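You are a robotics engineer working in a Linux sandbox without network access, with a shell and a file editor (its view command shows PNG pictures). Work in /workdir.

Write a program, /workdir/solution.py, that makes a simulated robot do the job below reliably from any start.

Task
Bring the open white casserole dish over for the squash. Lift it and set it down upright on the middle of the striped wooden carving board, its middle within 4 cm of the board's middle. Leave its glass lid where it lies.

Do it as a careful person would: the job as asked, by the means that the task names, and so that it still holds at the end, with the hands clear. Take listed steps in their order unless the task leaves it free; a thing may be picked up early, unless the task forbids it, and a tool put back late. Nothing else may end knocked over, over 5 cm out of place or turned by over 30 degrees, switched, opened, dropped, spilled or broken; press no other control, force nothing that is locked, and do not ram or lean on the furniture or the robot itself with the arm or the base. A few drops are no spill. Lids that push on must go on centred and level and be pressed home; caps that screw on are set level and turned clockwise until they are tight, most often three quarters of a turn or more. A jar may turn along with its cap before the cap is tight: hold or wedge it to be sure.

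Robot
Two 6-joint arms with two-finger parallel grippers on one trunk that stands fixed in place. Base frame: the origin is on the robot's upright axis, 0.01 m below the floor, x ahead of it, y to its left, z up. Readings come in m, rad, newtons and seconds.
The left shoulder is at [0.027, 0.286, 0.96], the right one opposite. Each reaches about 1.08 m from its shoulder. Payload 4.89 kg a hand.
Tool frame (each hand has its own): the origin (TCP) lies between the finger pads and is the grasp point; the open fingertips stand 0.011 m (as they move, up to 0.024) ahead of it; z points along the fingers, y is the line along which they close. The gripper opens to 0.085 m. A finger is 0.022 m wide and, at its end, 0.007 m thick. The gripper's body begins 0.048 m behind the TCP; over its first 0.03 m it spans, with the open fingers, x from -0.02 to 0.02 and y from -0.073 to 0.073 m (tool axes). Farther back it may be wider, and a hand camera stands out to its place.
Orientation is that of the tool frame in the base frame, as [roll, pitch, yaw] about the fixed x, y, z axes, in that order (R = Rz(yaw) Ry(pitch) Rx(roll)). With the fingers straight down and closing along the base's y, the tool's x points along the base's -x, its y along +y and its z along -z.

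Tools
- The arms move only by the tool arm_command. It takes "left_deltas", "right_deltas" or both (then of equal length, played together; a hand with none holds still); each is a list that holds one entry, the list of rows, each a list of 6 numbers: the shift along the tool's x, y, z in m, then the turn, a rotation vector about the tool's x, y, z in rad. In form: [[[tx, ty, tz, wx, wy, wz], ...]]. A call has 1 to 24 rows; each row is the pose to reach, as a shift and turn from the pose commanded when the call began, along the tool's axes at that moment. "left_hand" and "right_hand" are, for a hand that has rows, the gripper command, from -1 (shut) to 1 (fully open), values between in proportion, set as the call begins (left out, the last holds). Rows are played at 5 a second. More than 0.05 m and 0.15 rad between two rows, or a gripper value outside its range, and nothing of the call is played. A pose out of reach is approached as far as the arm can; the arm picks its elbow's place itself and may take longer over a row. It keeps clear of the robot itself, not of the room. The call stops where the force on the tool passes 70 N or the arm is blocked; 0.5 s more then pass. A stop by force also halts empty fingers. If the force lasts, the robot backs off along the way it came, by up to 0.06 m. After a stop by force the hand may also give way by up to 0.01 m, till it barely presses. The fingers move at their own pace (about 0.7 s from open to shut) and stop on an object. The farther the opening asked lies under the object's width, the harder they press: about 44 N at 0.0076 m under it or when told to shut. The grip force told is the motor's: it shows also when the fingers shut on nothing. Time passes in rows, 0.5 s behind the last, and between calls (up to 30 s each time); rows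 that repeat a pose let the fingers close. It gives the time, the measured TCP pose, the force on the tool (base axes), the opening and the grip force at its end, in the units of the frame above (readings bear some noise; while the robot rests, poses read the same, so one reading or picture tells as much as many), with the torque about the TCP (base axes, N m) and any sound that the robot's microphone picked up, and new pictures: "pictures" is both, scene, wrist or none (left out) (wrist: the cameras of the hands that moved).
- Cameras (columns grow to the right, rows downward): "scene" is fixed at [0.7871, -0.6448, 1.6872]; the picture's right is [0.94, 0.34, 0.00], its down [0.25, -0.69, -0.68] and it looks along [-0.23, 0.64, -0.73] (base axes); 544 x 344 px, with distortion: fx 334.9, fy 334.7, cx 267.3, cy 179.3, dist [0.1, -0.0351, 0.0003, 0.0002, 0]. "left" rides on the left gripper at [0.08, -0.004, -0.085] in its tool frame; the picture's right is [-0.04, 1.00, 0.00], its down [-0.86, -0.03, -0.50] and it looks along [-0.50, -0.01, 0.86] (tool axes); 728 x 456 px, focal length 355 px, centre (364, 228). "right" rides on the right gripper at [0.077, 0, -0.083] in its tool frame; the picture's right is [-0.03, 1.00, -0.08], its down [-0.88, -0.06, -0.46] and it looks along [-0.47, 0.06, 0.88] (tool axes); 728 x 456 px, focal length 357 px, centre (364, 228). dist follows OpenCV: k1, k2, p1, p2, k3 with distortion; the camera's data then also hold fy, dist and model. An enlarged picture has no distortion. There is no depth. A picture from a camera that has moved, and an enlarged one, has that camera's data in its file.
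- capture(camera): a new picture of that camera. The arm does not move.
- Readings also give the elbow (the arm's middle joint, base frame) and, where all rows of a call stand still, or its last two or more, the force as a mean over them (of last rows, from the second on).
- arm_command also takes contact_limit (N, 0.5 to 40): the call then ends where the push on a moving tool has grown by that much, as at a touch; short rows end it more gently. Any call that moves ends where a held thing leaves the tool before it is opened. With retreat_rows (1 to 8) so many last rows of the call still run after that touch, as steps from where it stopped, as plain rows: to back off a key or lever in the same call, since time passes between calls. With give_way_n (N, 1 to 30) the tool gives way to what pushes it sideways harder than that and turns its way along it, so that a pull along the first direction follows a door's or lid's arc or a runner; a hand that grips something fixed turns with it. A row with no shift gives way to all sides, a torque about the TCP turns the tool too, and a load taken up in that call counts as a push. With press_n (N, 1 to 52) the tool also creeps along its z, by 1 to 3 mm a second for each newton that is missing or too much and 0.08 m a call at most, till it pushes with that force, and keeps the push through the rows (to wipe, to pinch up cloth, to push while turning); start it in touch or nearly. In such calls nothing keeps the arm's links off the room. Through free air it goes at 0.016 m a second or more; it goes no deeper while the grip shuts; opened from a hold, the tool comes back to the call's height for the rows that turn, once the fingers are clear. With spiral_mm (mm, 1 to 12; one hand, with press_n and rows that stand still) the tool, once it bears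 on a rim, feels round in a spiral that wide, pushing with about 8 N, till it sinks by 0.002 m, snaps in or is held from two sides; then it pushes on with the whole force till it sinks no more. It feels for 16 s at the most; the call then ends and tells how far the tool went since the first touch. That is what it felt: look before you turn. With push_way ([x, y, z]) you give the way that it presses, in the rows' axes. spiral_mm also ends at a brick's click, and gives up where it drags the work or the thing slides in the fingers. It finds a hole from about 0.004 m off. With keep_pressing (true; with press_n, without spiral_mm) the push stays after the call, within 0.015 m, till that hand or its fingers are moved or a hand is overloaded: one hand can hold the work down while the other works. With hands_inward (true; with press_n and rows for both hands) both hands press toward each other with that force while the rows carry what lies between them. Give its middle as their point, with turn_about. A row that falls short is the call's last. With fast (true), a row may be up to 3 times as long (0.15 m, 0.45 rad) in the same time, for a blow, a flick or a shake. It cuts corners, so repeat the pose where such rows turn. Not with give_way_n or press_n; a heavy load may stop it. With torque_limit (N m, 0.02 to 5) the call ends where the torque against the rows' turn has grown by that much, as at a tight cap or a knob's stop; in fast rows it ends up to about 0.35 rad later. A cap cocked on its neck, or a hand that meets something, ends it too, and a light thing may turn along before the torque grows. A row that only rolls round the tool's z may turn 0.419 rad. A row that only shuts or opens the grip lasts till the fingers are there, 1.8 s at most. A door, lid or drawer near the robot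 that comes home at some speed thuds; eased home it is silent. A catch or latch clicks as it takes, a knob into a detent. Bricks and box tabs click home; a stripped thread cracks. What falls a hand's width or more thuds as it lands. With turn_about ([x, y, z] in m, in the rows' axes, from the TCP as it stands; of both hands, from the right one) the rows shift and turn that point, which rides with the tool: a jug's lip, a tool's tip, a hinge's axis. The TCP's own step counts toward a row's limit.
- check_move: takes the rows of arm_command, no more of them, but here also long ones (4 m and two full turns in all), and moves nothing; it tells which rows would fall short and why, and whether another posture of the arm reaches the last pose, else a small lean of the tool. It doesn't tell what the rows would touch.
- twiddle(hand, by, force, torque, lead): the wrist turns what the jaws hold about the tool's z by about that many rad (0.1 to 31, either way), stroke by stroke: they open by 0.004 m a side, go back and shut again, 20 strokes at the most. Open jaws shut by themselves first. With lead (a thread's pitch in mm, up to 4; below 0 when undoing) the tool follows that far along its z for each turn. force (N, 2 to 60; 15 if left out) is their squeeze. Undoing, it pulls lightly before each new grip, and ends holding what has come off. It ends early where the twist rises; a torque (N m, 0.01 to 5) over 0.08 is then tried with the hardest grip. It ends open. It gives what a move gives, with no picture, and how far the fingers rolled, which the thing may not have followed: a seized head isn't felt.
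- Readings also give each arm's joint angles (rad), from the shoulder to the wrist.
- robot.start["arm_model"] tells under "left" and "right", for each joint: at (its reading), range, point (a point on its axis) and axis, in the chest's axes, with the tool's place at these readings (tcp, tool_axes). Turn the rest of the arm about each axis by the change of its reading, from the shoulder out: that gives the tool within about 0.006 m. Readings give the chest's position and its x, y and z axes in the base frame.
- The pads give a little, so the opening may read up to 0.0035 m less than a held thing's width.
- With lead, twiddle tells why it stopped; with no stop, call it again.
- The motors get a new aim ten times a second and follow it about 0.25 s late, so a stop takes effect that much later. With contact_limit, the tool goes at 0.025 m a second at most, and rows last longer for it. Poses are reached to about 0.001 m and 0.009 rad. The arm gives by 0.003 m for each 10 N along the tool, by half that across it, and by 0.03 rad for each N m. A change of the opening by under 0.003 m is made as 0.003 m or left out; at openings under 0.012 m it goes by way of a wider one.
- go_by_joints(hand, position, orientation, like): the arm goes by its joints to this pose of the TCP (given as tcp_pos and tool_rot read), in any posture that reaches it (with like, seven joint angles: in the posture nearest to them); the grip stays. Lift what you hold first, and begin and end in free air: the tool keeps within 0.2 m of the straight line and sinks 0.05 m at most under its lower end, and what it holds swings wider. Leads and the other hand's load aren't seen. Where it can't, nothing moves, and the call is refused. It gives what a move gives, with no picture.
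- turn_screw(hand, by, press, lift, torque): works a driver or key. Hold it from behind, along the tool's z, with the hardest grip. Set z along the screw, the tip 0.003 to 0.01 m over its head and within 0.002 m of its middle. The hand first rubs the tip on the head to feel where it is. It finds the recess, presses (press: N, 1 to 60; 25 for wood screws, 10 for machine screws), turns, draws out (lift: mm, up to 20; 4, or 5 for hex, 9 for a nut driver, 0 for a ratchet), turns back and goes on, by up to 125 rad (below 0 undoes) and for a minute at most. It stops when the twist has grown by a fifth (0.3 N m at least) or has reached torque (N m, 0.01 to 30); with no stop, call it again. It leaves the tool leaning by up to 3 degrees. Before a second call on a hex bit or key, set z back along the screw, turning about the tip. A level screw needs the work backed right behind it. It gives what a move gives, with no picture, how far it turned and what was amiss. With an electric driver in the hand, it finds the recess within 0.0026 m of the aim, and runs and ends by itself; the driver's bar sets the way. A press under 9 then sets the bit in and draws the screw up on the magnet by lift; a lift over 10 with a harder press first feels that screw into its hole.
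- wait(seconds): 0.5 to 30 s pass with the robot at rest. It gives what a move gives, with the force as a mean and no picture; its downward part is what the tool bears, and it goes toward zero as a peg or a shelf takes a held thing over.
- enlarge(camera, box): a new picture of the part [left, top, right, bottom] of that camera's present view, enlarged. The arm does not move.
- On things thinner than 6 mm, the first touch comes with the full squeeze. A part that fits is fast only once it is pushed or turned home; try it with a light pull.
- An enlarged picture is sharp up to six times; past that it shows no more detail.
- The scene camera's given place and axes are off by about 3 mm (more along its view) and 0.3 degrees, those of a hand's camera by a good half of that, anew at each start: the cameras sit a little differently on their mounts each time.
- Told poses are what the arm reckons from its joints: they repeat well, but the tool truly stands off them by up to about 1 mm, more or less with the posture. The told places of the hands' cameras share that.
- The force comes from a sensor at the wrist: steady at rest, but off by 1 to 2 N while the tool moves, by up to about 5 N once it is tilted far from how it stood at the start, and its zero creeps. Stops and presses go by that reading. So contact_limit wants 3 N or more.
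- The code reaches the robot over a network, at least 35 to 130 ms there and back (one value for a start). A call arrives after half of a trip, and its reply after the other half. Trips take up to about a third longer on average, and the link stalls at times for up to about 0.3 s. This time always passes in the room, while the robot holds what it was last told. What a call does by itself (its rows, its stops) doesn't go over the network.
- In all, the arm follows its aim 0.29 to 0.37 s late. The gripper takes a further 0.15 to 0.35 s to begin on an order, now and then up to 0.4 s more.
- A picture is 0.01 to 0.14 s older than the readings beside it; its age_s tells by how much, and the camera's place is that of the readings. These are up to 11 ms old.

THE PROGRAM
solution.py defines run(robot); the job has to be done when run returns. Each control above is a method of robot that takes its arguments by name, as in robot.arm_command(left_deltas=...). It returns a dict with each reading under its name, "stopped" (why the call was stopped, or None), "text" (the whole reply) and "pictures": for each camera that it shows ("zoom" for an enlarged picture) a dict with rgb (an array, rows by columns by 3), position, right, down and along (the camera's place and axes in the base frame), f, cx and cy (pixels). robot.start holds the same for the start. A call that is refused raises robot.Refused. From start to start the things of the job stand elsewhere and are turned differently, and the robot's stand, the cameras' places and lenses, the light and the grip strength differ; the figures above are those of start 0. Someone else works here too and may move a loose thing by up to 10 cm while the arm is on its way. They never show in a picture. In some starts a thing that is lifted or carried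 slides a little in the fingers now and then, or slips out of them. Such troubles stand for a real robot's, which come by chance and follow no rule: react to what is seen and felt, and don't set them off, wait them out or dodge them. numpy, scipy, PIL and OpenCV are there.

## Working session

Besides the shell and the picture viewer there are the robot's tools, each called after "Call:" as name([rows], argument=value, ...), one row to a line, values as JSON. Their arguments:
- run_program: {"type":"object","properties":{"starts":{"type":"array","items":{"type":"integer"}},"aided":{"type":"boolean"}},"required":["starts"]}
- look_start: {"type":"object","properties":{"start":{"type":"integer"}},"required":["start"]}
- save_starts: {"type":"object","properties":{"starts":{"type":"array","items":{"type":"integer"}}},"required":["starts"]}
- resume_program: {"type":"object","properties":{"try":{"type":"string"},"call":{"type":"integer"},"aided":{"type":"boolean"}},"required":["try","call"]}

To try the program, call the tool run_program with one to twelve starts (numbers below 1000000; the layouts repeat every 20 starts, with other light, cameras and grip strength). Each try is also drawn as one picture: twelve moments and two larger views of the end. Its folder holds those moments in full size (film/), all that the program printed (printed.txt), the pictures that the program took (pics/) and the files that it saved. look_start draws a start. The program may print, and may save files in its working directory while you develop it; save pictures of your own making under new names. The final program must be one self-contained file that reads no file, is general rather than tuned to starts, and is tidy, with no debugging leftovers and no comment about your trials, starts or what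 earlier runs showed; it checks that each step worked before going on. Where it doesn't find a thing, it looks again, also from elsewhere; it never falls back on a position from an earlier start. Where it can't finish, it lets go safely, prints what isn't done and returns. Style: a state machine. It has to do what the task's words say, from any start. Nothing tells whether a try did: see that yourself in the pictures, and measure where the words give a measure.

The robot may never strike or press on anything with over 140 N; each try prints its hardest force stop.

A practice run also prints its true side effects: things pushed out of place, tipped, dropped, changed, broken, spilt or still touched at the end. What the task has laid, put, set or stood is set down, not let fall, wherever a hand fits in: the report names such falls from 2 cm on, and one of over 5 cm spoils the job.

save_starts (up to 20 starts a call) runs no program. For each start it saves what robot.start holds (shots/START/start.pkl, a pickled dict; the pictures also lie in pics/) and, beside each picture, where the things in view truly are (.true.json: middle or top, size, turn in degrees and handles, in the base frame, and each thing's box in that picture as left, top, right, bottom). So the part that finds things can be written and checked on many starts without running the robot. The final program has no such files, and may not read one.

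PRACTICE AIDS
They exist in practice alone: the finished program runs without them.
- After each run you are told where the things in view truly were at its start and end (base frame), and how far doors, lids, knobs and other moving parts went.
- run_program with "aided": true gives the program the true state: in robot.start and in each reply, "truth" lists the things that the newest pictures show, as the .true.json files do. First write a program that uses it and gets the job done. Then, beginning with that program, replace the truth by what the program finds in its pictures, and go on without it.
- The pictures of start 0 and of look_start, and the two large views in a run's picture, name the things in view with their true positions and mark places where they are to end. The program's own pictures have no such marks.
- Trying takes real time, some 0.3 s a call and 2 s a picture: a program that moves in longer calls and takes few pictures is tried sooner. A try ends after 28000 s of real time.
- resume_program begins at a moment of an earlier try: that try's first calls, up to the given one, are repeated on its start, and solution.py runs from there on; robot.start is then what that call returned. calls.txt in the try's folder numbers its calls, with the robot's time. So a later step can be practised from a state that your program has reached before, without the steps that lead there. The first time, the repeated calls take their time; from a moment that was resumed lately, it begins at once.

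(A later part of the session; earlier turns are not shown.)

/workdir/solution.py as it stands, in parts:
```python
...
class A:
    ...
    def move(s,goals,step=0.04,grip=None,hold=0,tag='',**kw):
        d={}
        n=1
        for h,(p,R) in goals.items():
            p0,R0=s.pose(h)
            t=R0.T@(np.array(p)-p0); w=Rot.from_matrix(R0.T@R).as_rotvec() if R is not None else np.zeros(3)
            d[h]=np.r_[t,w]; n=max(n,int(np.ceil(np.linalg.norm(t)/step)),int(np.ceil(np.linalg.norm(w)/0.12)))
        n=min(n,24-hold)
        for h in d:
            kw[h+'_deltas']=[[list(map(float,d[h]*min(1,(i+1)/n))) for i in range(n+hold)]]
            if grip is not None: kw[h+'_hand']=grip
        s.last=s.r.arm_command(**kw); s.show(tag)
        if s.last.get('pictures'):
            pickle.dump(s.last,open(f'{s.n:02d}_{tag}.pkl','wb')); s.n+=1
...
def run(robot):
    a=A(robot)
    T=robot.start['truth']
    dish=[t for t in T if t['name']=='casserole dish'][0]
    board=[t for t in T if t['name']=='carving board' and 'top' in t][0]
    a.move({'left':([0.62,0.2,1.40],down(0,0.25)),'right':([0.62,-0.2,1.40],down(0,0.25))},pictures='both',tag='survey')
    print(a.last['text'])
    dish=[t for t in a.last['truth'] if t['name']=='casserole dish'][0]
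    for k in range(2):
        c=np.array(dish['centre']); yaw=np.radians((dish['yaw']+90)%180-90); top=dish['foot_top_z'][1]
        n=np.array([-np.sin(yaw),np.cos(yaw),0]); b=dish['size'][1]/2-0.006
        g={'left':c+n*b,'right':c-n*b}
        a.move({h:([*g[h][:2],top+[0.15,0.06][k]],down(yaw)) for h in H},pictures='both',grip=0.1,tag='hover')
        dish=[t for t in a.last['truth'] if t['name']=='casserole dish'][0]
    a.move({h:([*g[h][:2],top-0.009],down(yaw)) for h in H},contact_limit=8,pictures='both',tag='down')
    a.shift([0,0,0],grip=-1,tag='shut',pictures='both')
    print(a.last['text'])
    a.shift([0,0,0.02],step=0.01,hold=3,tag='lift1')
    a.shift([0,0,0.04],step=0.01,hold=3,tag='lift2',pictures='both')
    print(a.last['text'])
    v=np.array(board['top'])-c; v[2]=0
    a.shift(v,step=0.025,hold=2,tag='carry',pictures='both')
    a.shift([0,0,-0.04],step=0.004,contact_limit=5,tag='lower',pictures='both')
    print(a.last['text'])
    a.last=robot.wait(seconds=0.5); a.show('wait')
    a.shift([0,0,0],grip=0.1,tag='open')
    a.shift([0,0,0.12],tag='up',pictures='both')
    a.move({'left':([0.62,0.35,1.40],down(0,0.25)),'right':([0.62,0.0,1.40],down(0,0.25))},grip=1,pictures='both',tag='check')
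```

View /workdir/pics/a.png

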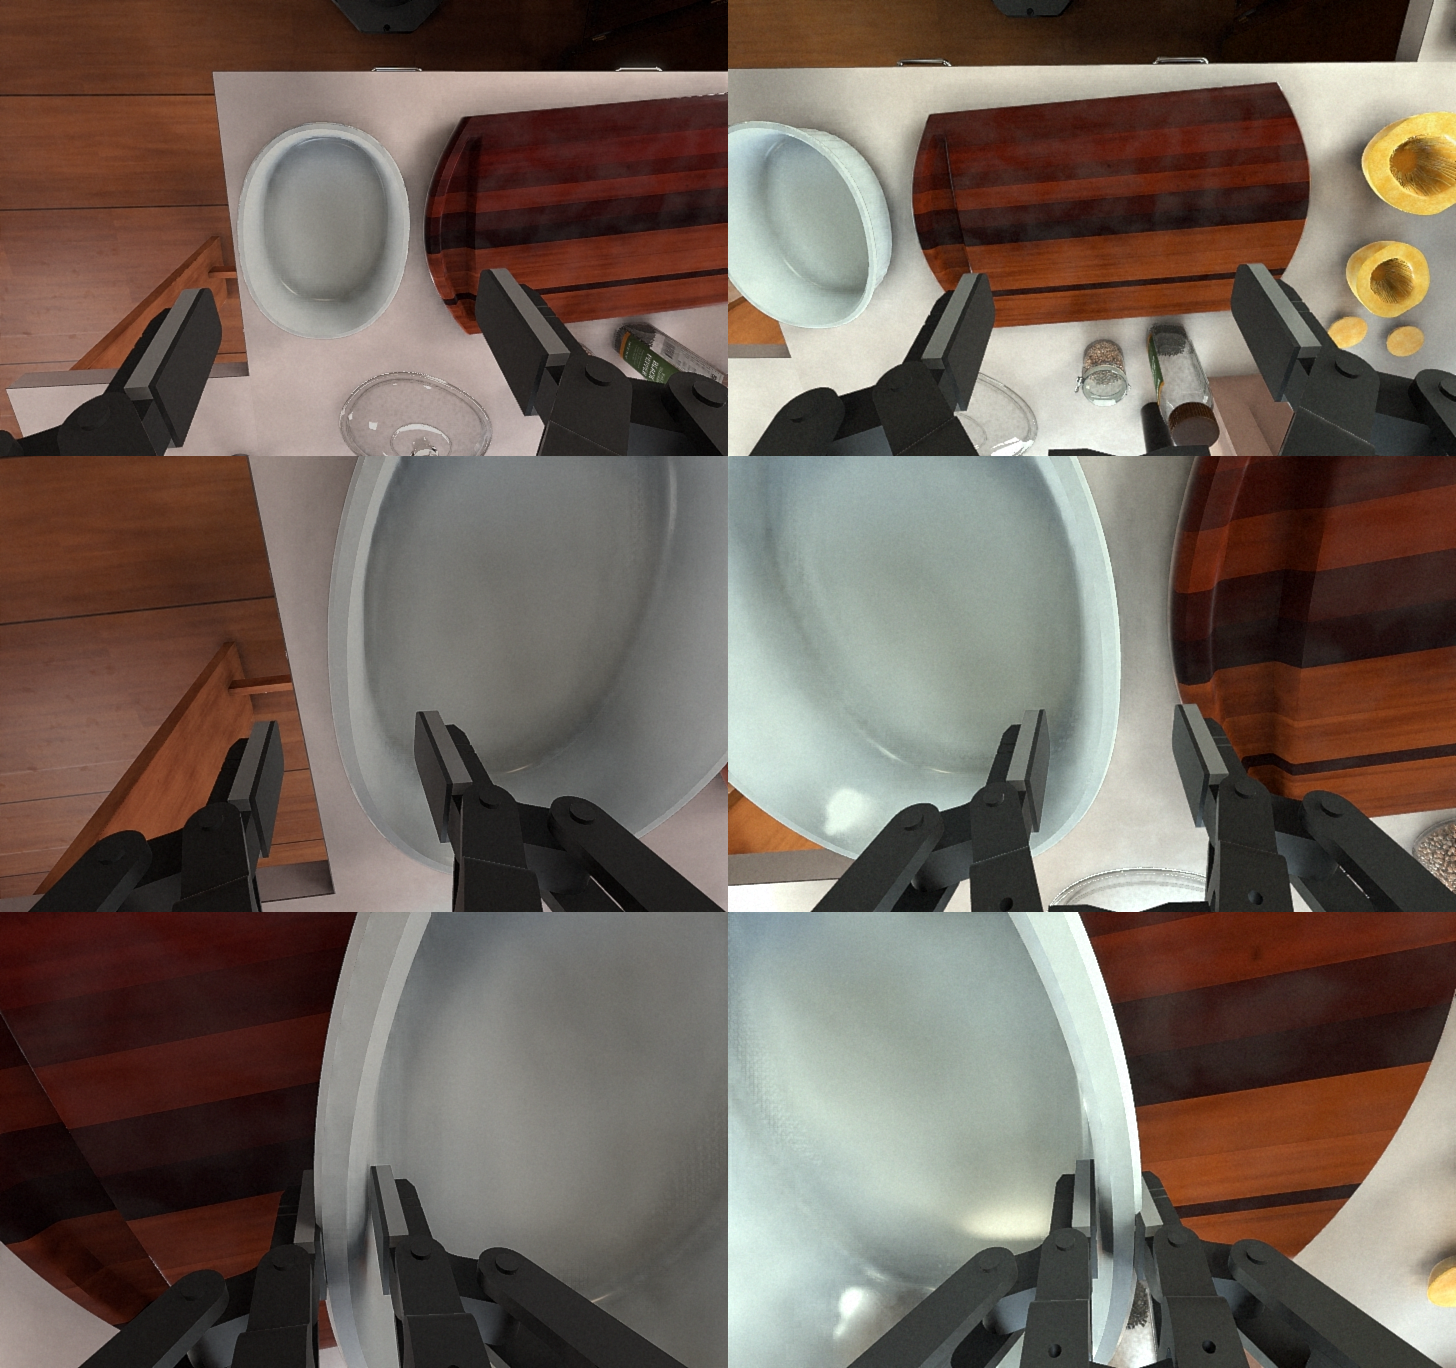

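```bash
cd /workdir; cat > dev.py <<'EOF'
import pickle,json,numpy as np,cv2
def load(i):
    s=pickle.load(open(f'shots/{i}/start.pkl','rb'))
    T=[]
    for c in ('scene','left','right'): T+=json.load(open(f'shots/{i}/pics/000_{c}.true.json'))['things']
    return (s,)+pick(T)
def pick(T):
    d=[t for t in T if t['name']=='casserole dish']
    b=[t for t in T if t['name']=='carving board' and 'centre' in t]
    return d[0] if d else None,b[0] if b else None
def project(p,X):
    d=X-p['position']; z=d@p['along']; x=d@p['right']/z; y=d@p['down']/z
    if 'dist' in p:
        k1,k2,p1,p2,k3=p['dist']; r=x*x+y*y; g=1+r*(k1+r*(k2+r*k3))
        x,y=x*g+2*p1*x*y+p2*(r+2*x*x),y*g+p1*(r+2*y*y)+2*p2*x*y
    return np.stack([p['cx']+p['f']*x,p['cy']+p.get('fy',p['f'])*y],-1)
EOF
cat > shape.py <<'EOF'
from dev import *
out=[]
for what in 'db':
  acc=0;cnt=0;col=0
  for i in range(20):
    s,d,b=load(i)
    t=d if what=='d' else b
    if what=='d': u,v=np.meshgrid(np.arange(-360,360)*0.0005,np.arange(-260,260)*0.0005); k=d['size'][0]/0.3
    else: u,v=np.meshgrid(np.arange(-360,360)*0.001,np.arange(-260,260)*0.001); k=1
    y=np.radians(t['yaw']);c=t['centre']
    X=np.stack([c[0]+k*(u*np.cos(y)-v*np.sin(y)),c[1]+k*(u*np.sin(y)+v*np.cos(y)),u*0+t['foot_top_z'][1]],-1)
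    for n in (['right'] if what=='d' else ['left','scene','right']):
        p=s['pictures'][n]; uv=(project(p,X)-0.5).astype(np.float32)
        im=cv2.remap(p['rgb'].astype(np.float32),uv[...,0],uv[...,1],cv2.INTER_LINEAR)
        ok=(uv[...,0]>4)&(uv[...,1]>4)&(uv[...,0]<p['rgb'].shape[1]-5)&(uv[...,1]<p['rgb'].shape[0]-5)
        im=cv2.GaussianBlur(im,(0,0),1)
        g=np.sqrt((cv2.Sobel(im,-1,1,0)**2+cv2.Sobel(im,-1,0,1)**2).sum(-1))/8
        acc=acc+ok*np.minimum(g,8 if what=='d' else 30);cnt=cnt+ok;col=col+im*ok[...,None]
  g=acc/np.maximum(cnt,1);g=np.repeat((g/np.percentile(g,99.9)*255).clip(0,255)[...,None],3,2)
  out.append(np.hstack([g,(col/np.maximum(cnt,1)[...,None])[...,::-1]]))
  np.save(f'/tmp/g{what}.npy',acc/np.maximum(cnt,1))
cv2.imwrite('pics/a.png',np.vstack(out))
g=np.load('/tmp/gd.npy').astype(np.float32)
from scipy.ndimage import map_coordinates as mc
P=[]
for a in np.radians(np.arange(0,360,5)):
    r0=1/np.hypot(np.cos(a)/.15,np.sin(a)/.112); r=r0+np.arange(-4,9,.25)*1e-3
    v=mc(g,[r*np.sin(a)/.0005+260,r*np.cos(a)/.0005+360],order=1); P.append((a,r[v.argmax()]))
P=np.array(P)
from scipy.optimize import least_squares
f=lambda q:(abs(np.cos(P[:,0])/q[0])**q[2]+abs(np.sin(P[:,0])/q[1])**q[2])**(-1/q[2])-P[:,1]
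r=least_squares(f,[.15,.112,2.2]);print(r.x,(r.fun*1e3).round(1))
EOF
python3 shape.py
```

```text
[0.15156344 0.11174868 2.26288478] [-0.9 -0.4 -0.4  1.2  0.9  0.6  0.4 -0.4 -0.5 -0.9 -0.9 -0.9  0.3  0.5
  0.3 -0.   0.2  0.6 -0.3  0.1  0.5  0.5  0.8  0.8  0.8  0.8  0.6  0.9
  1.   1.1  0.2 -0.1 -0.1 -0.3  2.1  0.1  0.1  0.1 -0.4 -0.8  0.9  0.4
  0.2 -0.2 -0.5 -0.9 -0.4 -1.4 -1.5 -0.5 -0.7 -0.5 -0.3 -0.4 -0.8  0.1
  0.7  0.5 -1.2  0.5  0.8  0.3 -0.1 -0.1 -0.3 -0.7 -0.6 -0.1 -0.1 -0.8
  0.3 -0.9][ WARN:0@1.751] global loadsave.cpp:1063 imwrite_ Unsupported depth image for selected encoder is fallbacked to CV_8U.
```

View /workdir/pics/a.png

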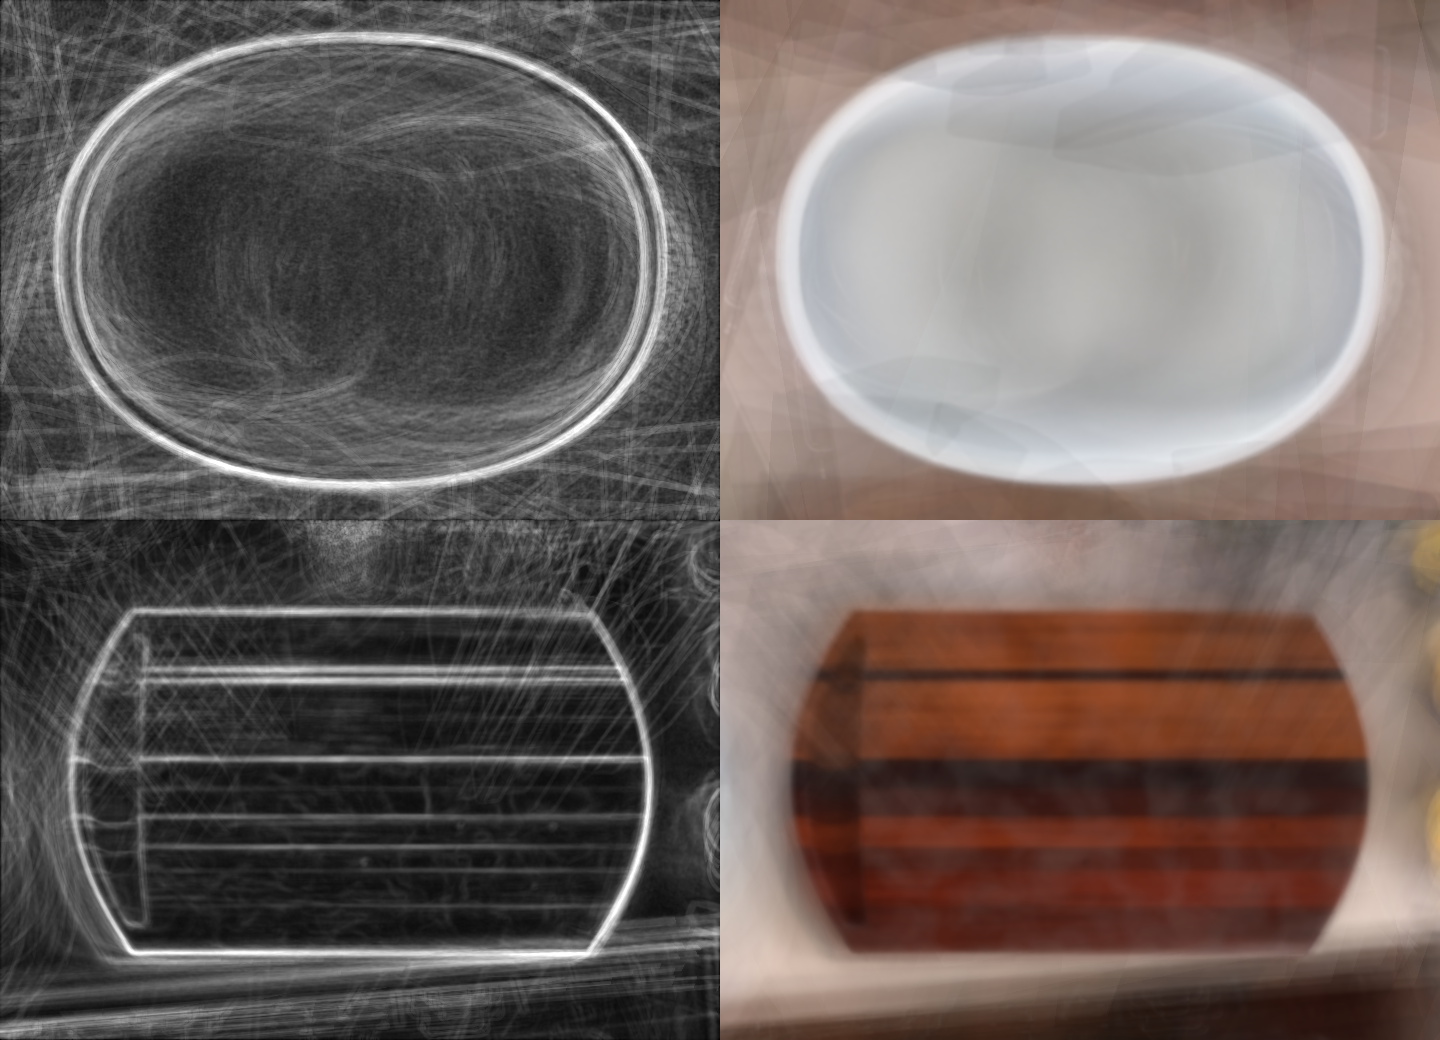

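```bash
cd /workdir; cat > solution.py <<'EOF'
import numpy as np, pickle
from scipy.spatial.transform import Rotation as Rot
H=("left","right")
S={'left':1,'right':-1}
def down(yaw=0,pitch=0,roll=0):
    return Rot.from_euler('ZXY',[yaw,roll,pitch]).as_matrix()@np.diag([-1.,1,-1])
class A:
    def __init__(s,robot):
        s.r=robot; s.last=robot.start; s.n=0; s.aim={h:s.pose(h) for h in H}
    def pose(s,h):
        return np.array(s.last[h+'_tcp_pos']),Rot.from_euler('xyz',s.last[h+'_tool_rot']).as_matrix()
    def show(s,tag):
        l=s.last
        print(tag,'t',l['clock'],'stop',(l['stopped'] or '')[:40])
        for h in H:
            p,R=s.pose(h)
            print('   ',h,((p-s.aim[h][0])*1e3).round(1),Rot.from_matrix(R@s.aim[h][1].T).as_rotvec().round(3),'F',l[h+'_ft_force'],'T',l[h+'_wrist_torque'],l[h+'_opening'])
    def move(s,goals,step=0.04,grip=None,hold=0,tag='',**kw):
        d={}
        n=1
        for h,(p,R) in goals.items():
            p0,R0=s.aim[h]
            t=R0.T@(np.array(p)-p0); w=Rot.from_matrix(R0.T@R).as_rotvec()
            d[h]=np.r_[t,w]; n=max(n,int(np.ceil(np.linalg.norm(t)/step)),int(np.ceil(np.linalg.norm(w)/0.12)))
            s.aim[h]=(np.array(p),R)
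        n=min(n,24-hold)
        for h in d:
            kw[h+'_deltas']=[[list(map(float,d[h]*min(1,(i+1)/n))) for i in range(n+hold)]]
            if grip is not None: kw[h+'_hand']=grip
        s.last=s.r.arm_command(**kw)
        if tag or s.last['stopped']: s.show(tag)
        if s.last['stopped']: s.aim={h:(s.pose(h)[0],s.aim[h][1]) for h in H}
    def shift(s,v,**kw):
        s.move({h:(s.aim[h][0]+v,s.aim[h][1]) for h in H},**kw)
def run(robot):
    a=A(robot)
    T=robot.start['truth']
    dish=[t for t in T if t['name']=='casserole dish'][0]
    for lean,roll,dep in [(0,.12,.009),(0,.18,.009),(0,.24,.009),(0,.30,.009),(0,.18,.016),(0,.24,.016),(0,.24,.003),(.35,.2,.009),(.5,.2,.009),(.6,.2,.009),(.7,.2,.009)]:
        c=np.array(dish['centre']); yaw=np.radians((dish['yaw']+90)%180-90); c[2]=dish['foot_top_z'][1]
        n=np.array([-np.sin(yaw),np.cos(yaw),0]); b=dish['size'][1]/2-0.005
        R={h:down(yaw,-lean,-roll*S[h]) for h in H}
        w={h:down(yaw,0,-roll*S[h])[:,2] for h in H}
        g={h:c+n*b*S[h] for h in H}
        a.move({h:(g[h]-0.06*w[h],R[h]) for h in H},grip=0.1)
        a.move({h:(g[h]+dep*w[h],R[h]) for h in H},contact_limit=6)
        if not a.last['stopped']:
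            a.shift([0,0,0],grip=-1,hold=3,tag=f'shut {lean} {roll} {dep}',pictures='scene')
            if lean==.5: robot.enlarge(camera='scene',box=[90,60,290,200])
            a.shift([0,0,0],grip=0.1)
        a.move({h:(g[h]-0.06*w[h],R[h]) for h in H},pictures='scene')
        dish=([t for t in a.last['truth'] if t['name']=='casserole dish']+[dish])[0]
EOF
```

```text
(no output)
```

Call:
run_program(starts=[1], aided=true)

```text
start 1: the program ran to its end; ended at 109 s after 56 calls; force stops 0; side effects: none; picture: runs/003_start1/film.png
truly, at the start (base frame, m): casserole dish middle [0.682, -0.187, 0.948], turned 177.0 degrees; carving board top [0.62, 0.288, 0.949], turned 100.0 degrees; carving board middle [0.622, 0.278, 0.929], turned 100.0 degrees; salt jar lid middle [0.893, 0.3, 0.989], turned to -0.0 degrees (shut 0.0, open 125.0); pepper jar cap middle [0.887, 0.427, 1.097], turned 11.0 degrees; pan cupboard second drawer middle [0.654, -0.037, 0.751], slid to 0.0 (shut 0.0, open 0.38); salt jar middle [0.893, 0.301, 0.946], turned 20.0 degrees
truly, at the end (base frame, m): casserole dish middle [0.681, -0.178, 0.948], turned 178.0 degrees; carving board top [0.62, 0.288, 0.949], turned 100.0 degrees; pan cupboard second drawer middle [0.654, -0.037, 0.751], slid to 0.0 (shut 0.0, open 0.38); carving board middle [0.622, 0.278, 0.929], turned 100.0 degrees; glass lid middle [1.067, 0.04, 0.941], turned 107.0 degrees; salt jar lid middle [0.893, 0.3, 0.989], turned to -0.0 degrees (shut 0.0, open 125.0); salt jar middle [0.893, 0.301, 0.946], turned 20.0 degrees
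truly, parts that move: salt jar lid turns from 0 (shut) to 125 (open) degrees: -0 at the start, -0 to -0 on the way, -0 at the end; pan cupboard second drawer slides from 0 (shut) to 380 (open) mm: 0 at the start, 0 to 0 on the way, 0 at the end
shut 0 0.12 0.009 t 8.4 stop 
    left [ 0.1 -0.4 -0.6] [-0.032  0.002 -0.   ] F [-1.1, -2.1, 0.2] T [-1.03, -0.44, -0.22] 0.0104
    right [-0.3  0.6 -0.1] [ 0.029 -0.001 -0.   ] F [1.0, 2.5, 0.9] T [0.73, 0.26, 0.09] 0.0104
shut 0 0.18 0.009 t 17.9 stop 
    left [-0.3 -0.5 -0.3] [-0.012  0.001 -0.   ] F [0.2, -1.2, 0.2] T [-0.56, 0.19, -0.08] 0.0104
    right [-0.2  0.1  0.1] [ 0.01  -0.005 -0.   ] F [1.9, 1.3, 0.9] T [0.29, 0.23, 0.0] 0.01
shut 0 0.24 0.009 t 27.6 stop 
    left [ 0.   0.5 -0.1] [ 0.004 -0.005  0.002] F [0.2, -0.3, 1.6] T [0.16, 0.15, -0.02] 0.01
    right [-0.5  0.6 -0.2] [ 0.003  0.002 -0.001] F [0.3, -0.3, 1.1] T [0.14, 0.03, 0.02] 0.0096
shut 0 0.3 0.009 t 37.2 stop 
    left [-0.2  0.7  0.1] [ 0.034 -0.004  0.004] F [0.4, -1.2, 0.6] T [1.16, -0.61, 0.21] 0.01
    right [-0.3  0.2  0.1] [-0.029  0.004 -0.003] F [0.8, 1.0, 0.9] T [-1.25, -0.49, -0.22] 0.0096
shut 0 0.18 0.016 t 47.0 stop 
    left [-0.3 -0.1 -0.5] [-0.002 -0.005  0.002] F [0.1, -2.7, 0.2] T [-0.32, -0.27, 0.23] 0.0084
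    right [-0.1  1.1 -0.3] [ 0.005 -0.003 -0.002] F [0.2, 2.9, 0.4] T [-0.48, -0.74, -0.22] 0.0084
shut 0 0.24 0.016 t 57.1 stop 
    left [-0.2  0.5 -0.7] [ 0.028 -0.005  0.002] F [2.0, 4.4, 3.9] T [-0.27, 1.55, 0.1] 0.0084
    right [-0.4  0.5 -0.1] [-0.024 -0.002 -0.003] F [1.4, -4.2, 5.6] T [0.57, 1.24, -0.14] 0.0084
shut 0 0.24 0.003 t 66.8 stop 
    left [-0.3  0.2 -0.3] [-0.002  0.002  0.002] F [-0.4, -1.5, 0.2] T [-0.35, -0.1, 0.17] 0.0096
    right [-0.8  0.4  0.5] [ 0.005  0.003 -0.003] F [0.6, 1.7, 0.9] T [0.26, -0.05, -0.17] 0.0096
shut 0.35 0.2 0.009 t 76.7 stop 
    left [-0.2  0.1 -0.3] [-0.01  -0.002  0.003] F [-1.7, -2.4, -0.4] T [-0.48, -0.56, 0.1] 0.0104
    right [-0.2  0.7 -0.3] [ 0.011  0.001 -0.006] F [0.1, 2.2, 1.5] T [0.15, -0.42, -0.27] 0.01
shut 0.5 0.2 0.009 t 86.6 stop 
    left [-0.7  0.1 -0.4] [-0.011  0.001  0.001] F [-1.7, -2.5, -0.4] T [-0.1, -0.45, 0.38] 0.01
    right [-0.1  0.5  0.1] [ 0.007  0.006 -0.007] F [0.7, 2.0, 1.8] T [0.31, -0.1, -0.57] 0.0096
shut 0.6 0.2 0.009 t 97.0 stop 
    left [ 0.1  0.3 -0.2] [-0.015  0.004  0.002] F [-0.8, -1.1, -0.6] T [-0.47, -0.5, 0.25] 0.01
    right [-0.7  0.8 -0.1] [ 0.015  0.    -0.005] F [-2.4, 0.9, 2.0] T [0.25, -0.56, -0.42] 0.0096
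shut 0.7 0.2 0.009 t 106.5 stop 
    left [-0.7  0.3 -0.3] [-0.014  0.005  0.001] F [-1.1, -2.2, -1.5] T [-0.54, 0.1, 0.03] 0.0096
    right [-0.7  0.7  0.5] [ 0.01  -0.001 -0.004] F [-2.0, 2.7, 3.0] T [0.32, -0.19, -0.26] 0.0096
```

```bash
cd /workdir; ls runs; ls runs/003_start1/pics | grep png | tr '\n' ' '; python3 -c "
import cv2,numpy as np,glob
z=cv2.imread(glob.glob('runs/003_start1/pics/*zoom*.png')[0]); s=cv2.imread(sorted(glob.glob('runs/003_start1/pics/*scene.png'))[-2])
z=cv2.resize(z,(700,490)); s=cv2.resize(s[60:200,90:290],(700,490),interpolation=cv2.INTER_CUBIC)
cv2.imwrite('pics/a.png',np.hstack([z,s]))"
```

```text
002_start0
003_start1
000_left.png 000_right.png 000_scene.png 004_scene.png 006_scene.png 009_scene.png 011_scene.png 014_scene.png 016_scene.png 019_scene.png 021_scene.png 024_scene.png 026_scene.png 029_scene.png 031_scene.png 034_scene.png 036_scene.png 039_scene.png 041_scene.png 044_scene.png 045_zoom.png 047_scene.png 050_scene.png 052_scene.png 055_scene.png 057_scene.png 
```

View /workdir/pics/a.png

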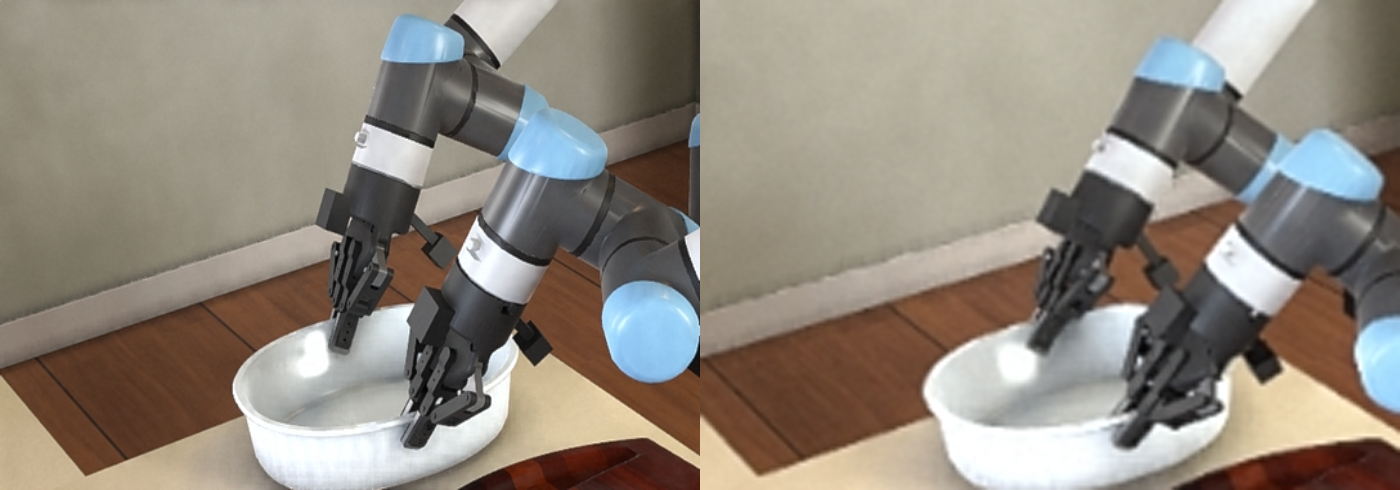

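```bash
mkdir -p /workdir/src; cd /workdir/src; cat > a_head.py <<'EOF'
"""Lift the white casserole dish with both hands and stand it on the middle of the carving board.

The dish's rim and the board's top are found by fitting their outlines to the edges in all three
cameras. The hands pinch the rim at opposite points, so that the dish hangs level between them.
Poses are 4 x 4 matrices in the base frame.
"""
from dataclasses import dataclass
from enum import Enum, auto
from itertools import product

import cv2
import numpy as np
from scipy import fft
from scipy.spatial.transform import Rotation

HANDS = ("left", "right")
SIDE = {"left": 1.0, "right": -1.0}
UP = np.array([0.0, 0.0, 1.0])

# The things, at their nominal size (m, rad).
DISH_HEIGHT = 0.0823
WALL_FLARE = 0.21
WALL_INSET = 0.005
BOARD_THICKNESS = 0.04

# The handling (m, N).
FULL_OPENING = 0.085
RIM_OPENING = 0.04
RIM_THICKNESS = (0.004, 0.02)
GRIP_DEPTH = 0.012
HOVER = 0.075
CLEARANCE = 0.025
TOUCH = 6.0
LEAST_WEIGHT = 4.0
GOOD_ENOUGH = 0.022
REACH_SPARE = 0.02


# ---------------------------------------------------------------- poses

def make_pose(position=(0, 0, 0), yaw=0.0, roll=0.0, pitch=0.0):
    pose = np.eye(4)
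    pose[:3, :3] = Rotation.from_euler("ZXY", [yaw, roll, pitch]).as_matrix()
    pose[:3, 3] = position
    return pose


FINGERS_DOWN = make_pose(pitch=np.pi)


def yaw_of(pose):
    return np.arctan2(pose[1, 0], pose[0, 0])


def tilt_of(pose):
    return np.arccos(min(1.0, pose[2, 2]))


def shifted(pose, shift):
    return make_pose(shift) @ pose


def step_between(start, end):
    """Shift and rotation vector that lead from one pose to another, in the first one's axes."""
    change = np.linalg.inv(start) @ end
    return np.r_[change[:3, 3], Rotation.from_matrix(change[:3, :3]).as_rotvec()]


def stepped(pose, step):
    change = make_pose(step[:3])
    change[:3, :3] = Rotation.from_rotvec(step[3:]).as_matrix()
    return pose @ change


def progress(steps, pace, eased=True):
    """Shares of the way, row by row, such that no row shifts by more than pace."""
    rows = max(max(np.linalg.norm(s[:3]), np.linalg.norm(s[3:]) / 3) for s in steps) / pace
    count = max(1, int(np.ceil(1.5 * rows if eased else rows)))
    share = np.arange(1, count + 1) / count
    return share * share * (3 - 2 * share) if eased else share


def unit(vectors):
    return vectors / (np.linalg.norm(vectors, axis=-1, keepdims=True) + 1e-12)


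# ---------------------------------------------------------------- shapes

class Outline:
    """The upper edge of a thing: a flat, closed line that runs anticlockwise round its middle."""

    def __init__(self, corners, flare, count=160):
        loop = np.vstack([corners, corners[:1]])
        way = np.r_[0, np.cumsum(np.linalg.norm(np.diff(loop, axis=0), axis=1))]
        even = np.linspace(0, way[-1], count, endpoint=False)
        self.points = np.c_[np.interp(even, way, loop[:, 0]), np.interp(even, way, loop[:, 1]), np.zeros(count)]
        self.normals = unit(np.cross(np.roll(self.points, -1, 0) - np.roll(self.points, 1, 0), UP))
        self.flare = flare


def oval(half_length, half_width, fullness):
    angle = np.linspace(0, 2 * np.pi, 720, endpoint=False)
    way = np.c_[np.cos(angle), np.sin(angle)]
    return way / np.linalg.norm(way / [half_length, half_width], fullness, axis=1, keepdims=True)


def barrel(half_length, half_width, bulge):
    across = np.linspace(-1, 1, 60)
    end = np.c_[half_length - bulge * across ** 2, half_width * across]
    return np.vstack([end, -end])


RIM = Outline(oval(0.1512, 0.1118, 2.26), WALL_FLARE)
BOARD = Outline(barrel(0.289, 0.171, 0.06), 0.0)


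@dataclass
class Sighting:
    """Where an outline lies, and its size against the nominal one."""
    pose: np.ndarray
    scale: float

    @property
    def middle(self):
        return self.pose[:3, 3]

EOF
cat > c_arms.py <<'EOF'

# ---------------------------------------------------------------- the arms

class Reach:
    """How far one arm is from being stretched straight, by the robot's own arm model."""

    def __init__(self, model, chest):
        point, axis, tcp = (np.array(model[key]) for key in ("point", "axis", "tcp"))
        along = np.array(model["tool_axes"])[2]
        self.shoulder = point[0] + chest
        self.hand = (tcp - point[5]) @ along
        wrist = tcp - self.hand * along
        self.offset = (wrist - point[0]) @ axis[1]
        self.link = np.linalg.norm(wrist - point[5])
        self.length = sum(np.linalg.norm(np.cross(point[b] - point[a], axis[1])) for a, b in ((1, 3), (3, 4)))

    def spare(self, pose):
        wrist = pose[:3, 3] - self.hand * pose[:3, 2] - self.shoulder
        heading = np.arctan2(wrist[1], wrist[0]) - np.arcsin(np.clip(self.offset / np.hypot(*wrist[:2]), -1, 1))
        across = np.array([-np.sin(heading), np.cos(heading), 0.0])
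        forearm_end = wrist - self.offset * across - self.link * unit(np.cross(pose[:3, 2], across))
        return self.length - np.linalg.norm(forearm_end)


class Arms:
    """Moves both hands together, and keeps their commanded poses and the newest readings."""

    def __init__(self, robot):
        self.robot = robot
        self.reading = robot.start
        self.aim = {hand: self.measured(hand) for hand in HANDS}
        self.reach = {hand: Reach(robot.start["arm_model"][hand], robot.start["chest position"]) for hand in HANDS}

    def measured(self, hand):
        pose = make_pose(self.reading[f"{hand}_tcp_pos"])
        pose[:3, :3] = Rotation.from_euler("xyz", self.reading[f"{hand}_tool_rot"]).as_matrix()
        return pose

    def opening(self, hand):
        return self.reading[f"{hand}_opening"]

    def force(self, hand):
        return np.array(self.reading.get(f"{hand}_mean force", self.reading[f"{hand}_ft_force"]))

    def rest(self):
        self.reading = self.robot.wait(seconds=0.5)

    def play(self, paths, opening=None, **options):
        """Follow a list of poses with each hand. Tells whether they got to the end."""
        count = len(next(iter(paths.values())))
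        for first in range(0, count, 24):
            order = dict(options)
            for hand, path in paths.items():
                order[f"{hand}_deltas"] = [[step_between(self.aim[hand], p).tolist() for p in path[first:first + 24]]]
                if opening is not None:
                    order[f"{hand}_hand"] = 2 * opening / FULL_OPENING - 1
            self.reading = self.robot.arm_command(**order)
            if self.reading["stopped"] or "out of reach" in self.reading["text"]:
                self.aim.update({hand: self.measured(hand) for hand in paths})
                return False
            self.aim.update({hand: path[first:first + 24][-1] for hand, path in paths.items()})
        return True

    def go(self, goals, pace=0.045, **options):
        """Move each hand straight to its goal."""
        steps = {hand: step_between(self.aim[hand], goal) for hand, goal in goals.items()}
        shares = progress(steps.values(), pace, eased="contact_limit" not in options)
        return self.play({hand: [stepped(self.aim[hand], share * step) for share in shares]
                          for hand, step in steps.items()}, **options)

    def shift(self, shift, hands=HANDS, **options):
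        return self.go({hand: shifted(self.aim[hand], shift) for hand in hands}, **options)

    def carry(self, start, end, pace, **options):
        """Move both hands as one body with the thing between them, from one pose of it to another."""
        step = step_between(start, end)
        moves = [stepped(start, share * step) @ np.linalg.inv(start) for share in progress([step], pace)]
        return self.play({hand: [move @ self.aim[hand] for move in moves] for hand in HANDS}, **options)

    def set_fingers(self, opening):
        return self.go(self.aim, opening=opening)

EOF
cat > d_job.py <<'EOF'

# ---------------------------------------------------------------- the plan

@dataclass
class Plan:
    """The hands' poses against the dish's rim, and the dish's heading on the board."""
    grip: dict
    hover: dict
    end_yaw: float


def rim_pose(index, scale, hand, lean, depth):
    """A hand astride the wall at one point of the rim, in the dish's frame."""
    outward = RIM.normals[index]
    across = SIDE[hand] * outward
    wall = make_pose(scale * (RIM.points[index] - WALL_INSET * outward),
                     yaw=np.arctan2(-across[0], across[1]), roll=-SIDE[hand] * WALL_FLARE)
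    return wall @ make_pose(-depth * UP, pitch=-lean) @ FINGERS_DOWN


def standing_pose(dish, board, yaw):
    """The pose of the rim when the dish stands on the board's middle."""
    return make_pose(board.middle + DISH_HEIGHT * dish.scale * UP, yaw)


def make_plan(dish, board, reach):
    count = len(RIM.points)
    best, least = None, np.inf
    for index, turn in product(range(0, count, 5), np.radians([0, -15, 15, -30, -45])):
        across = dish.pose[:3, :3] @ RIM.normals[index]
        heading = np.arctan2(-across[0], across[1])
        if max(abs(heading), abs(heading + turn)) > 0.7:
            continue
        end = standing_pose(dish, board, yaw_of(dish.pose) + turn)
        plan = Plan({}, {}, yaw_of(end))
        cost = 2 * abs(RIM.normals[index, 0]) + abs(turn)
        for hand, at in zip(HANDS, (index, (index + count // 2) % count)):
            for lean in (0.0, 0.15, 0.3, 0.4, 0.5, 0.6, 0.7):
                hover = rim_pose(at, dish.scale, hand, lean, -HOVER)
                spare = min(reach[hand].spare(pose @ hover) for pose in (dish.pose, end))
                if spare > REACH_SPARE:
                    break
            plan.hover[hand] = hover
            plan.grip[hand] = rim_pose(at, dish.scale, hand, lean, GRIP_DEPTH)
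            cost += 3 * lean ** 2 + 100 * max(0.0, REACH_SPARE - spare) if spare > 0 else np.inf
        if cost < least:
            best, least = plan, cost
    return best

EOF
cat > ../exp_tail.py <<'EOF'

import pickle
class Log:
    def __init__(s,robot): s.r=robot; s.start=robot.start; s.Refused=robot.Refused; s.n=0; s.truth={}; s.note(robot.start,'start')
    def note(s,l,name):
        fresh=''
        for t in l.get('truth') or []:
            if t['name'] in('casserole dish','carving board') and 'centre' in t:
                s.truth[t['name']]=t; fresh+=f" {t['name'][:3]}{t['centre']} y{t['yaw']:.0f} t{t['tilt']}"
        if 'left_tcp_pos' in l:
            print(s.n,name,l['clock'],*[f"{h[0]}{np.round(l[h+'_tcp_pos'],3).tolist()} F{l[h+'_ft_force']} T{l[h+'_wrist_torque']} o{l[h+'_opening']}" for h in HANDS],fresh,l['stopped'] or '', 'OUT OF REACH' if 'out of reach' in l['text'] else '')
        if l.get('pictures'):
            d={k:v for k,v in l.items() if k!='pictures'}; d['known']=dict(s.truth); d['pictures']={c:{k:v for k,v in p.items() if k!='rgb'} for c,p in l['pictures'].items()}
            pickle.dump(d,open(f'r{s.n:03d}.pkl','wb'))
    def __getattr__(s,k):
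        def f(**kw):
            l=getattr(s.r,k)(**kw); s.n+=1; s.note(l,k[:4]); return l
        return f
def run(robot):
    robot=Log(robot); a=Arms(robot)
    def see():
        d,b=robot.truth['casserole dish'],robot.truth['carving board']
        return (Sighting(make_pose([*d['centre'][:2],d['foot_top_z'][1]],np.radians(d['yaw'])),d['size'][0]/0.3),
          Sighting(make_pose([*b['centre'][:2],b['foot_top_z'][1]],np.radians(b['yaw'])),1))
    a.go({'left':make_pose([.5,.25,1.37],pitch=.18)@FINGERS_DOWN,'right':make_pose([.52,-.2,1.36],pitch=.18)@FINGERS_DOWN},pictures='both')
    for k in range(3):
        dish,board=see()
        plan=make_plan(dish,board,a.reach)
        print('plan',[np.round(Rotation.from_matrix((dish.pose@plan.grip[h]@FINGERS_DOWN)[:3,:3]).as_euler('ZXY'),2) for h in HANDS],np.degrees(plan.end_yaw-yaw_of(dish.pose)).round())
        a.go({h:dish.pose@plan.hover[h] for h in HANDS},opening=RIM_OPENING,pictures='both')
        if np.linalg.norm(see()[0].middle-dish.middle)<.003: break
        print('MOVED')
    a.go({h:dish.pose@plan.grip[h] for h in HANDS},pace=.005,contact_limit=TOUCH)
    a.set_fingers(0)
    board=see()[1]
    end=shifted(standing_pose(dish,board,plan.end_yaw),CLEARANCE*UP)
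    up=make_pose([*dish.middle[:2],end[2,3]],yaw_of(dish.pose))
    ok=a.carry(dish.pose,up,.012,pictures='both')
    if ok:
        a.rest()
        ok=a.carry(up,end,.032,pictures='both')
    if not ok: print('SLIP',a.reading['text'][-400:])
    a.rest()
    a.shift(-.075*UP,pace=.003,contact_limit=5)
    a.rest()
    a.set_fingers(RIM_OPENING)
    a.go({h:a.aim[h]@np.linalg.inv(plan.grip[h])@plan.hover[h] for h in HANDS},pace=.02,pictures='both')
    a.go({'left':make_pose([.5,.3,1.37],pitch=.18)@FINGERS_DOWN,'right':make_pose([.48,-.1,1.34],pitch=.18)@FINGERS_DOWN},opening=FULL_OPENING,pictures='both')
EOF
cd ..; cat src/a_head.py src/c_arms.py src/d_job.py exp_tail.py > solution.py
cat > t.py <<'EOF'
from dev import *
from solution import *
import time
for i in range(20):
    s,d,b=load(i)
    reach={h:Reach(s['arm_model'][h],s['chest position']) for h in HANDS}
    dish,board=(Sighting(make_pose([*d['centre'][:2],d['foot_top_z'][1]],np.radians(d['yaw'])),d['size'][0]/0.3),Sighting(make_pose([*b['centre'][:2],b['foot_top_z'][1]],np.radians(b['yaw'])),1))
    if i==0:
        print(vars(reach['left']),vars(reach['right']))
        print(reach['right'].spare(make_pose([0.6669, 0.1191, 1.0362],-.09)@FINGERS_DOWN), .817*(1-np.cos(.731/2)))
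    o=[]
    for dx in (0,.1):
        dish.pose[0,3]+=dx
        plan=make_plan(dish,board,reach)
        o+=[None if plan is None else ([np.round(Rotation.from_matrix((dish.pose@plan.grip[h]@FINGERS_DOWN)[:3,:3]).as_euler('ZXY')[::2],2).tolist() for h in HANDS],float(np.degrees(plan.end_yaw-yaw_of(dish.pose)).round()))]
    print(i,d['yaw'],*o)
EOF
python3 t.py
```

```text
{'shoulder': array([0.0601, 0.4199, 0.9601]), 'hand': np.float64(0.24202189999999996), 'offset': np.float64(-0.133973341350663), 'link': np.float64(0.09992412748905108), 'length': np.float64(0.8169391688694942)} {'shoulder': array([ 0.0601, -0.4201,  0.9601]), 'hand': np.float64(0.24196676000000006), 'offset': np.float64(0.13399750574136357), 'link': np.float64(0.09992499309094885), 'length': np.float64(0.81709578133639)}
0.04759222439043409 0.05396679630656747
0 175.0 ([[-0.09, -0.0], [-0.09, -0.0]], 0.0) ([[-0.0, -0.15], [-0.0, -0.0]], 0.0)
1 177.0 ([[-0.05, -0.0], [-0.05, -0.0]], 0.0) ([[-0.05, -0.15], [-0.05, -0.0]], 0.0)
2 -24.0 ([[-0.42, -0.0], [-0.42, -0.0]], 0.0) ([[-0.42, -0.15], [-0.42, -0.0]], 0.0)
3 -6.0 ([[-0.1, -0.0], [-0.1, -0.0]], -0.0) ([[-0.1, -0.0], [-0.1, -0.0]], -0.0)
4 6.0 ([[0.1, -0.0], [0.1, -0.0]], 0.0) ([[0.1, -0.0], [0.1, -0.0]], 0.0)
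5 151.0 ([[-0.51, -0.0], [-0.51, -0.0]], 0.0) ([[-0.42, -0.15], [-0.42, -0.0]], 0.0)
6 -173.0 ([[0.12, -0.0], [0.12, -0.0]], 0.0) ([[0.12, -0.0], [0.12, -0.0]], 0.0)
7 25.0 ([[0.44, -0.0], [0.44, -0.15]], 0.0) ([[0.44, -0.0], [0.44, -0.15]], 0.0)
8 -8.0 ([[-0.14, -0.0], [-0.14, -0.0]], 0.0) ([[-0.14, -0.3], [-0.14, -0.0]], 0.0)
9 14.0 ([[0.24, -0.0], [0.24, -0.15]], -0.0) ([[0.33, -0.3], [0.33, -0.3]], -0.0)
10 -16.0 ([[-0.28, -0.0], [-0.28, -0.0]], 0.0) ([[-0.2, -0.15], [-0.2, -0.0]], 0.0)
11 -10.0 ([[-0.17, -0.0], [-0.17, -0.0]], 0.0) ([[-0.17, -0.15], [-0.17, -0.0]], 0.0)
12 171.0 ([[-0.16, -0.0], [-0.16, -0.0]], 0.0) ([[-0.16, -0.0], [-0.16, -0.0]], 0.0)
13 -173.0 ([[0.12, -0.0], [0.12, -0.0]], 0.0) ([[0.12, -0.15], [0.12, -0.0]], 0.0)
14 -166.0 ([[0.24, -0.0], [0.24, -0.0]], 0.0) ([[0.24, -0.0], [0.24, -0.0]], 0.0)
15 13.0 ([[0.23, -0.0], [0.23, -0.15]], 0.0) ([[0.23, -0.0], [0.23, -0.15]], 0.0)
16 168.0 ([[-0.21, -0.0], [-0.21, -0.0]], 0.0) ([[-0.13, -0.3], [-0.13, -0.0]], 0.0)
17 151.0 ([[-0.51, -0.15], [-0.51, -0.0]], 0.0) ([[-0.42, -0.3], [-0.42, -0.0]], 0.0)
18 1.0 ([[0.02, -0.0], [0.02, -0.0]], 0.0) ([[0.1, -0.15], [0.1, -0.0]], 0.0)
19 -174.0 ([[0.1, -0.0], [0.1, -0.0]], 0.0) ([[0.1, -0.15], [0.1, -0.0]], 0.0)
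```

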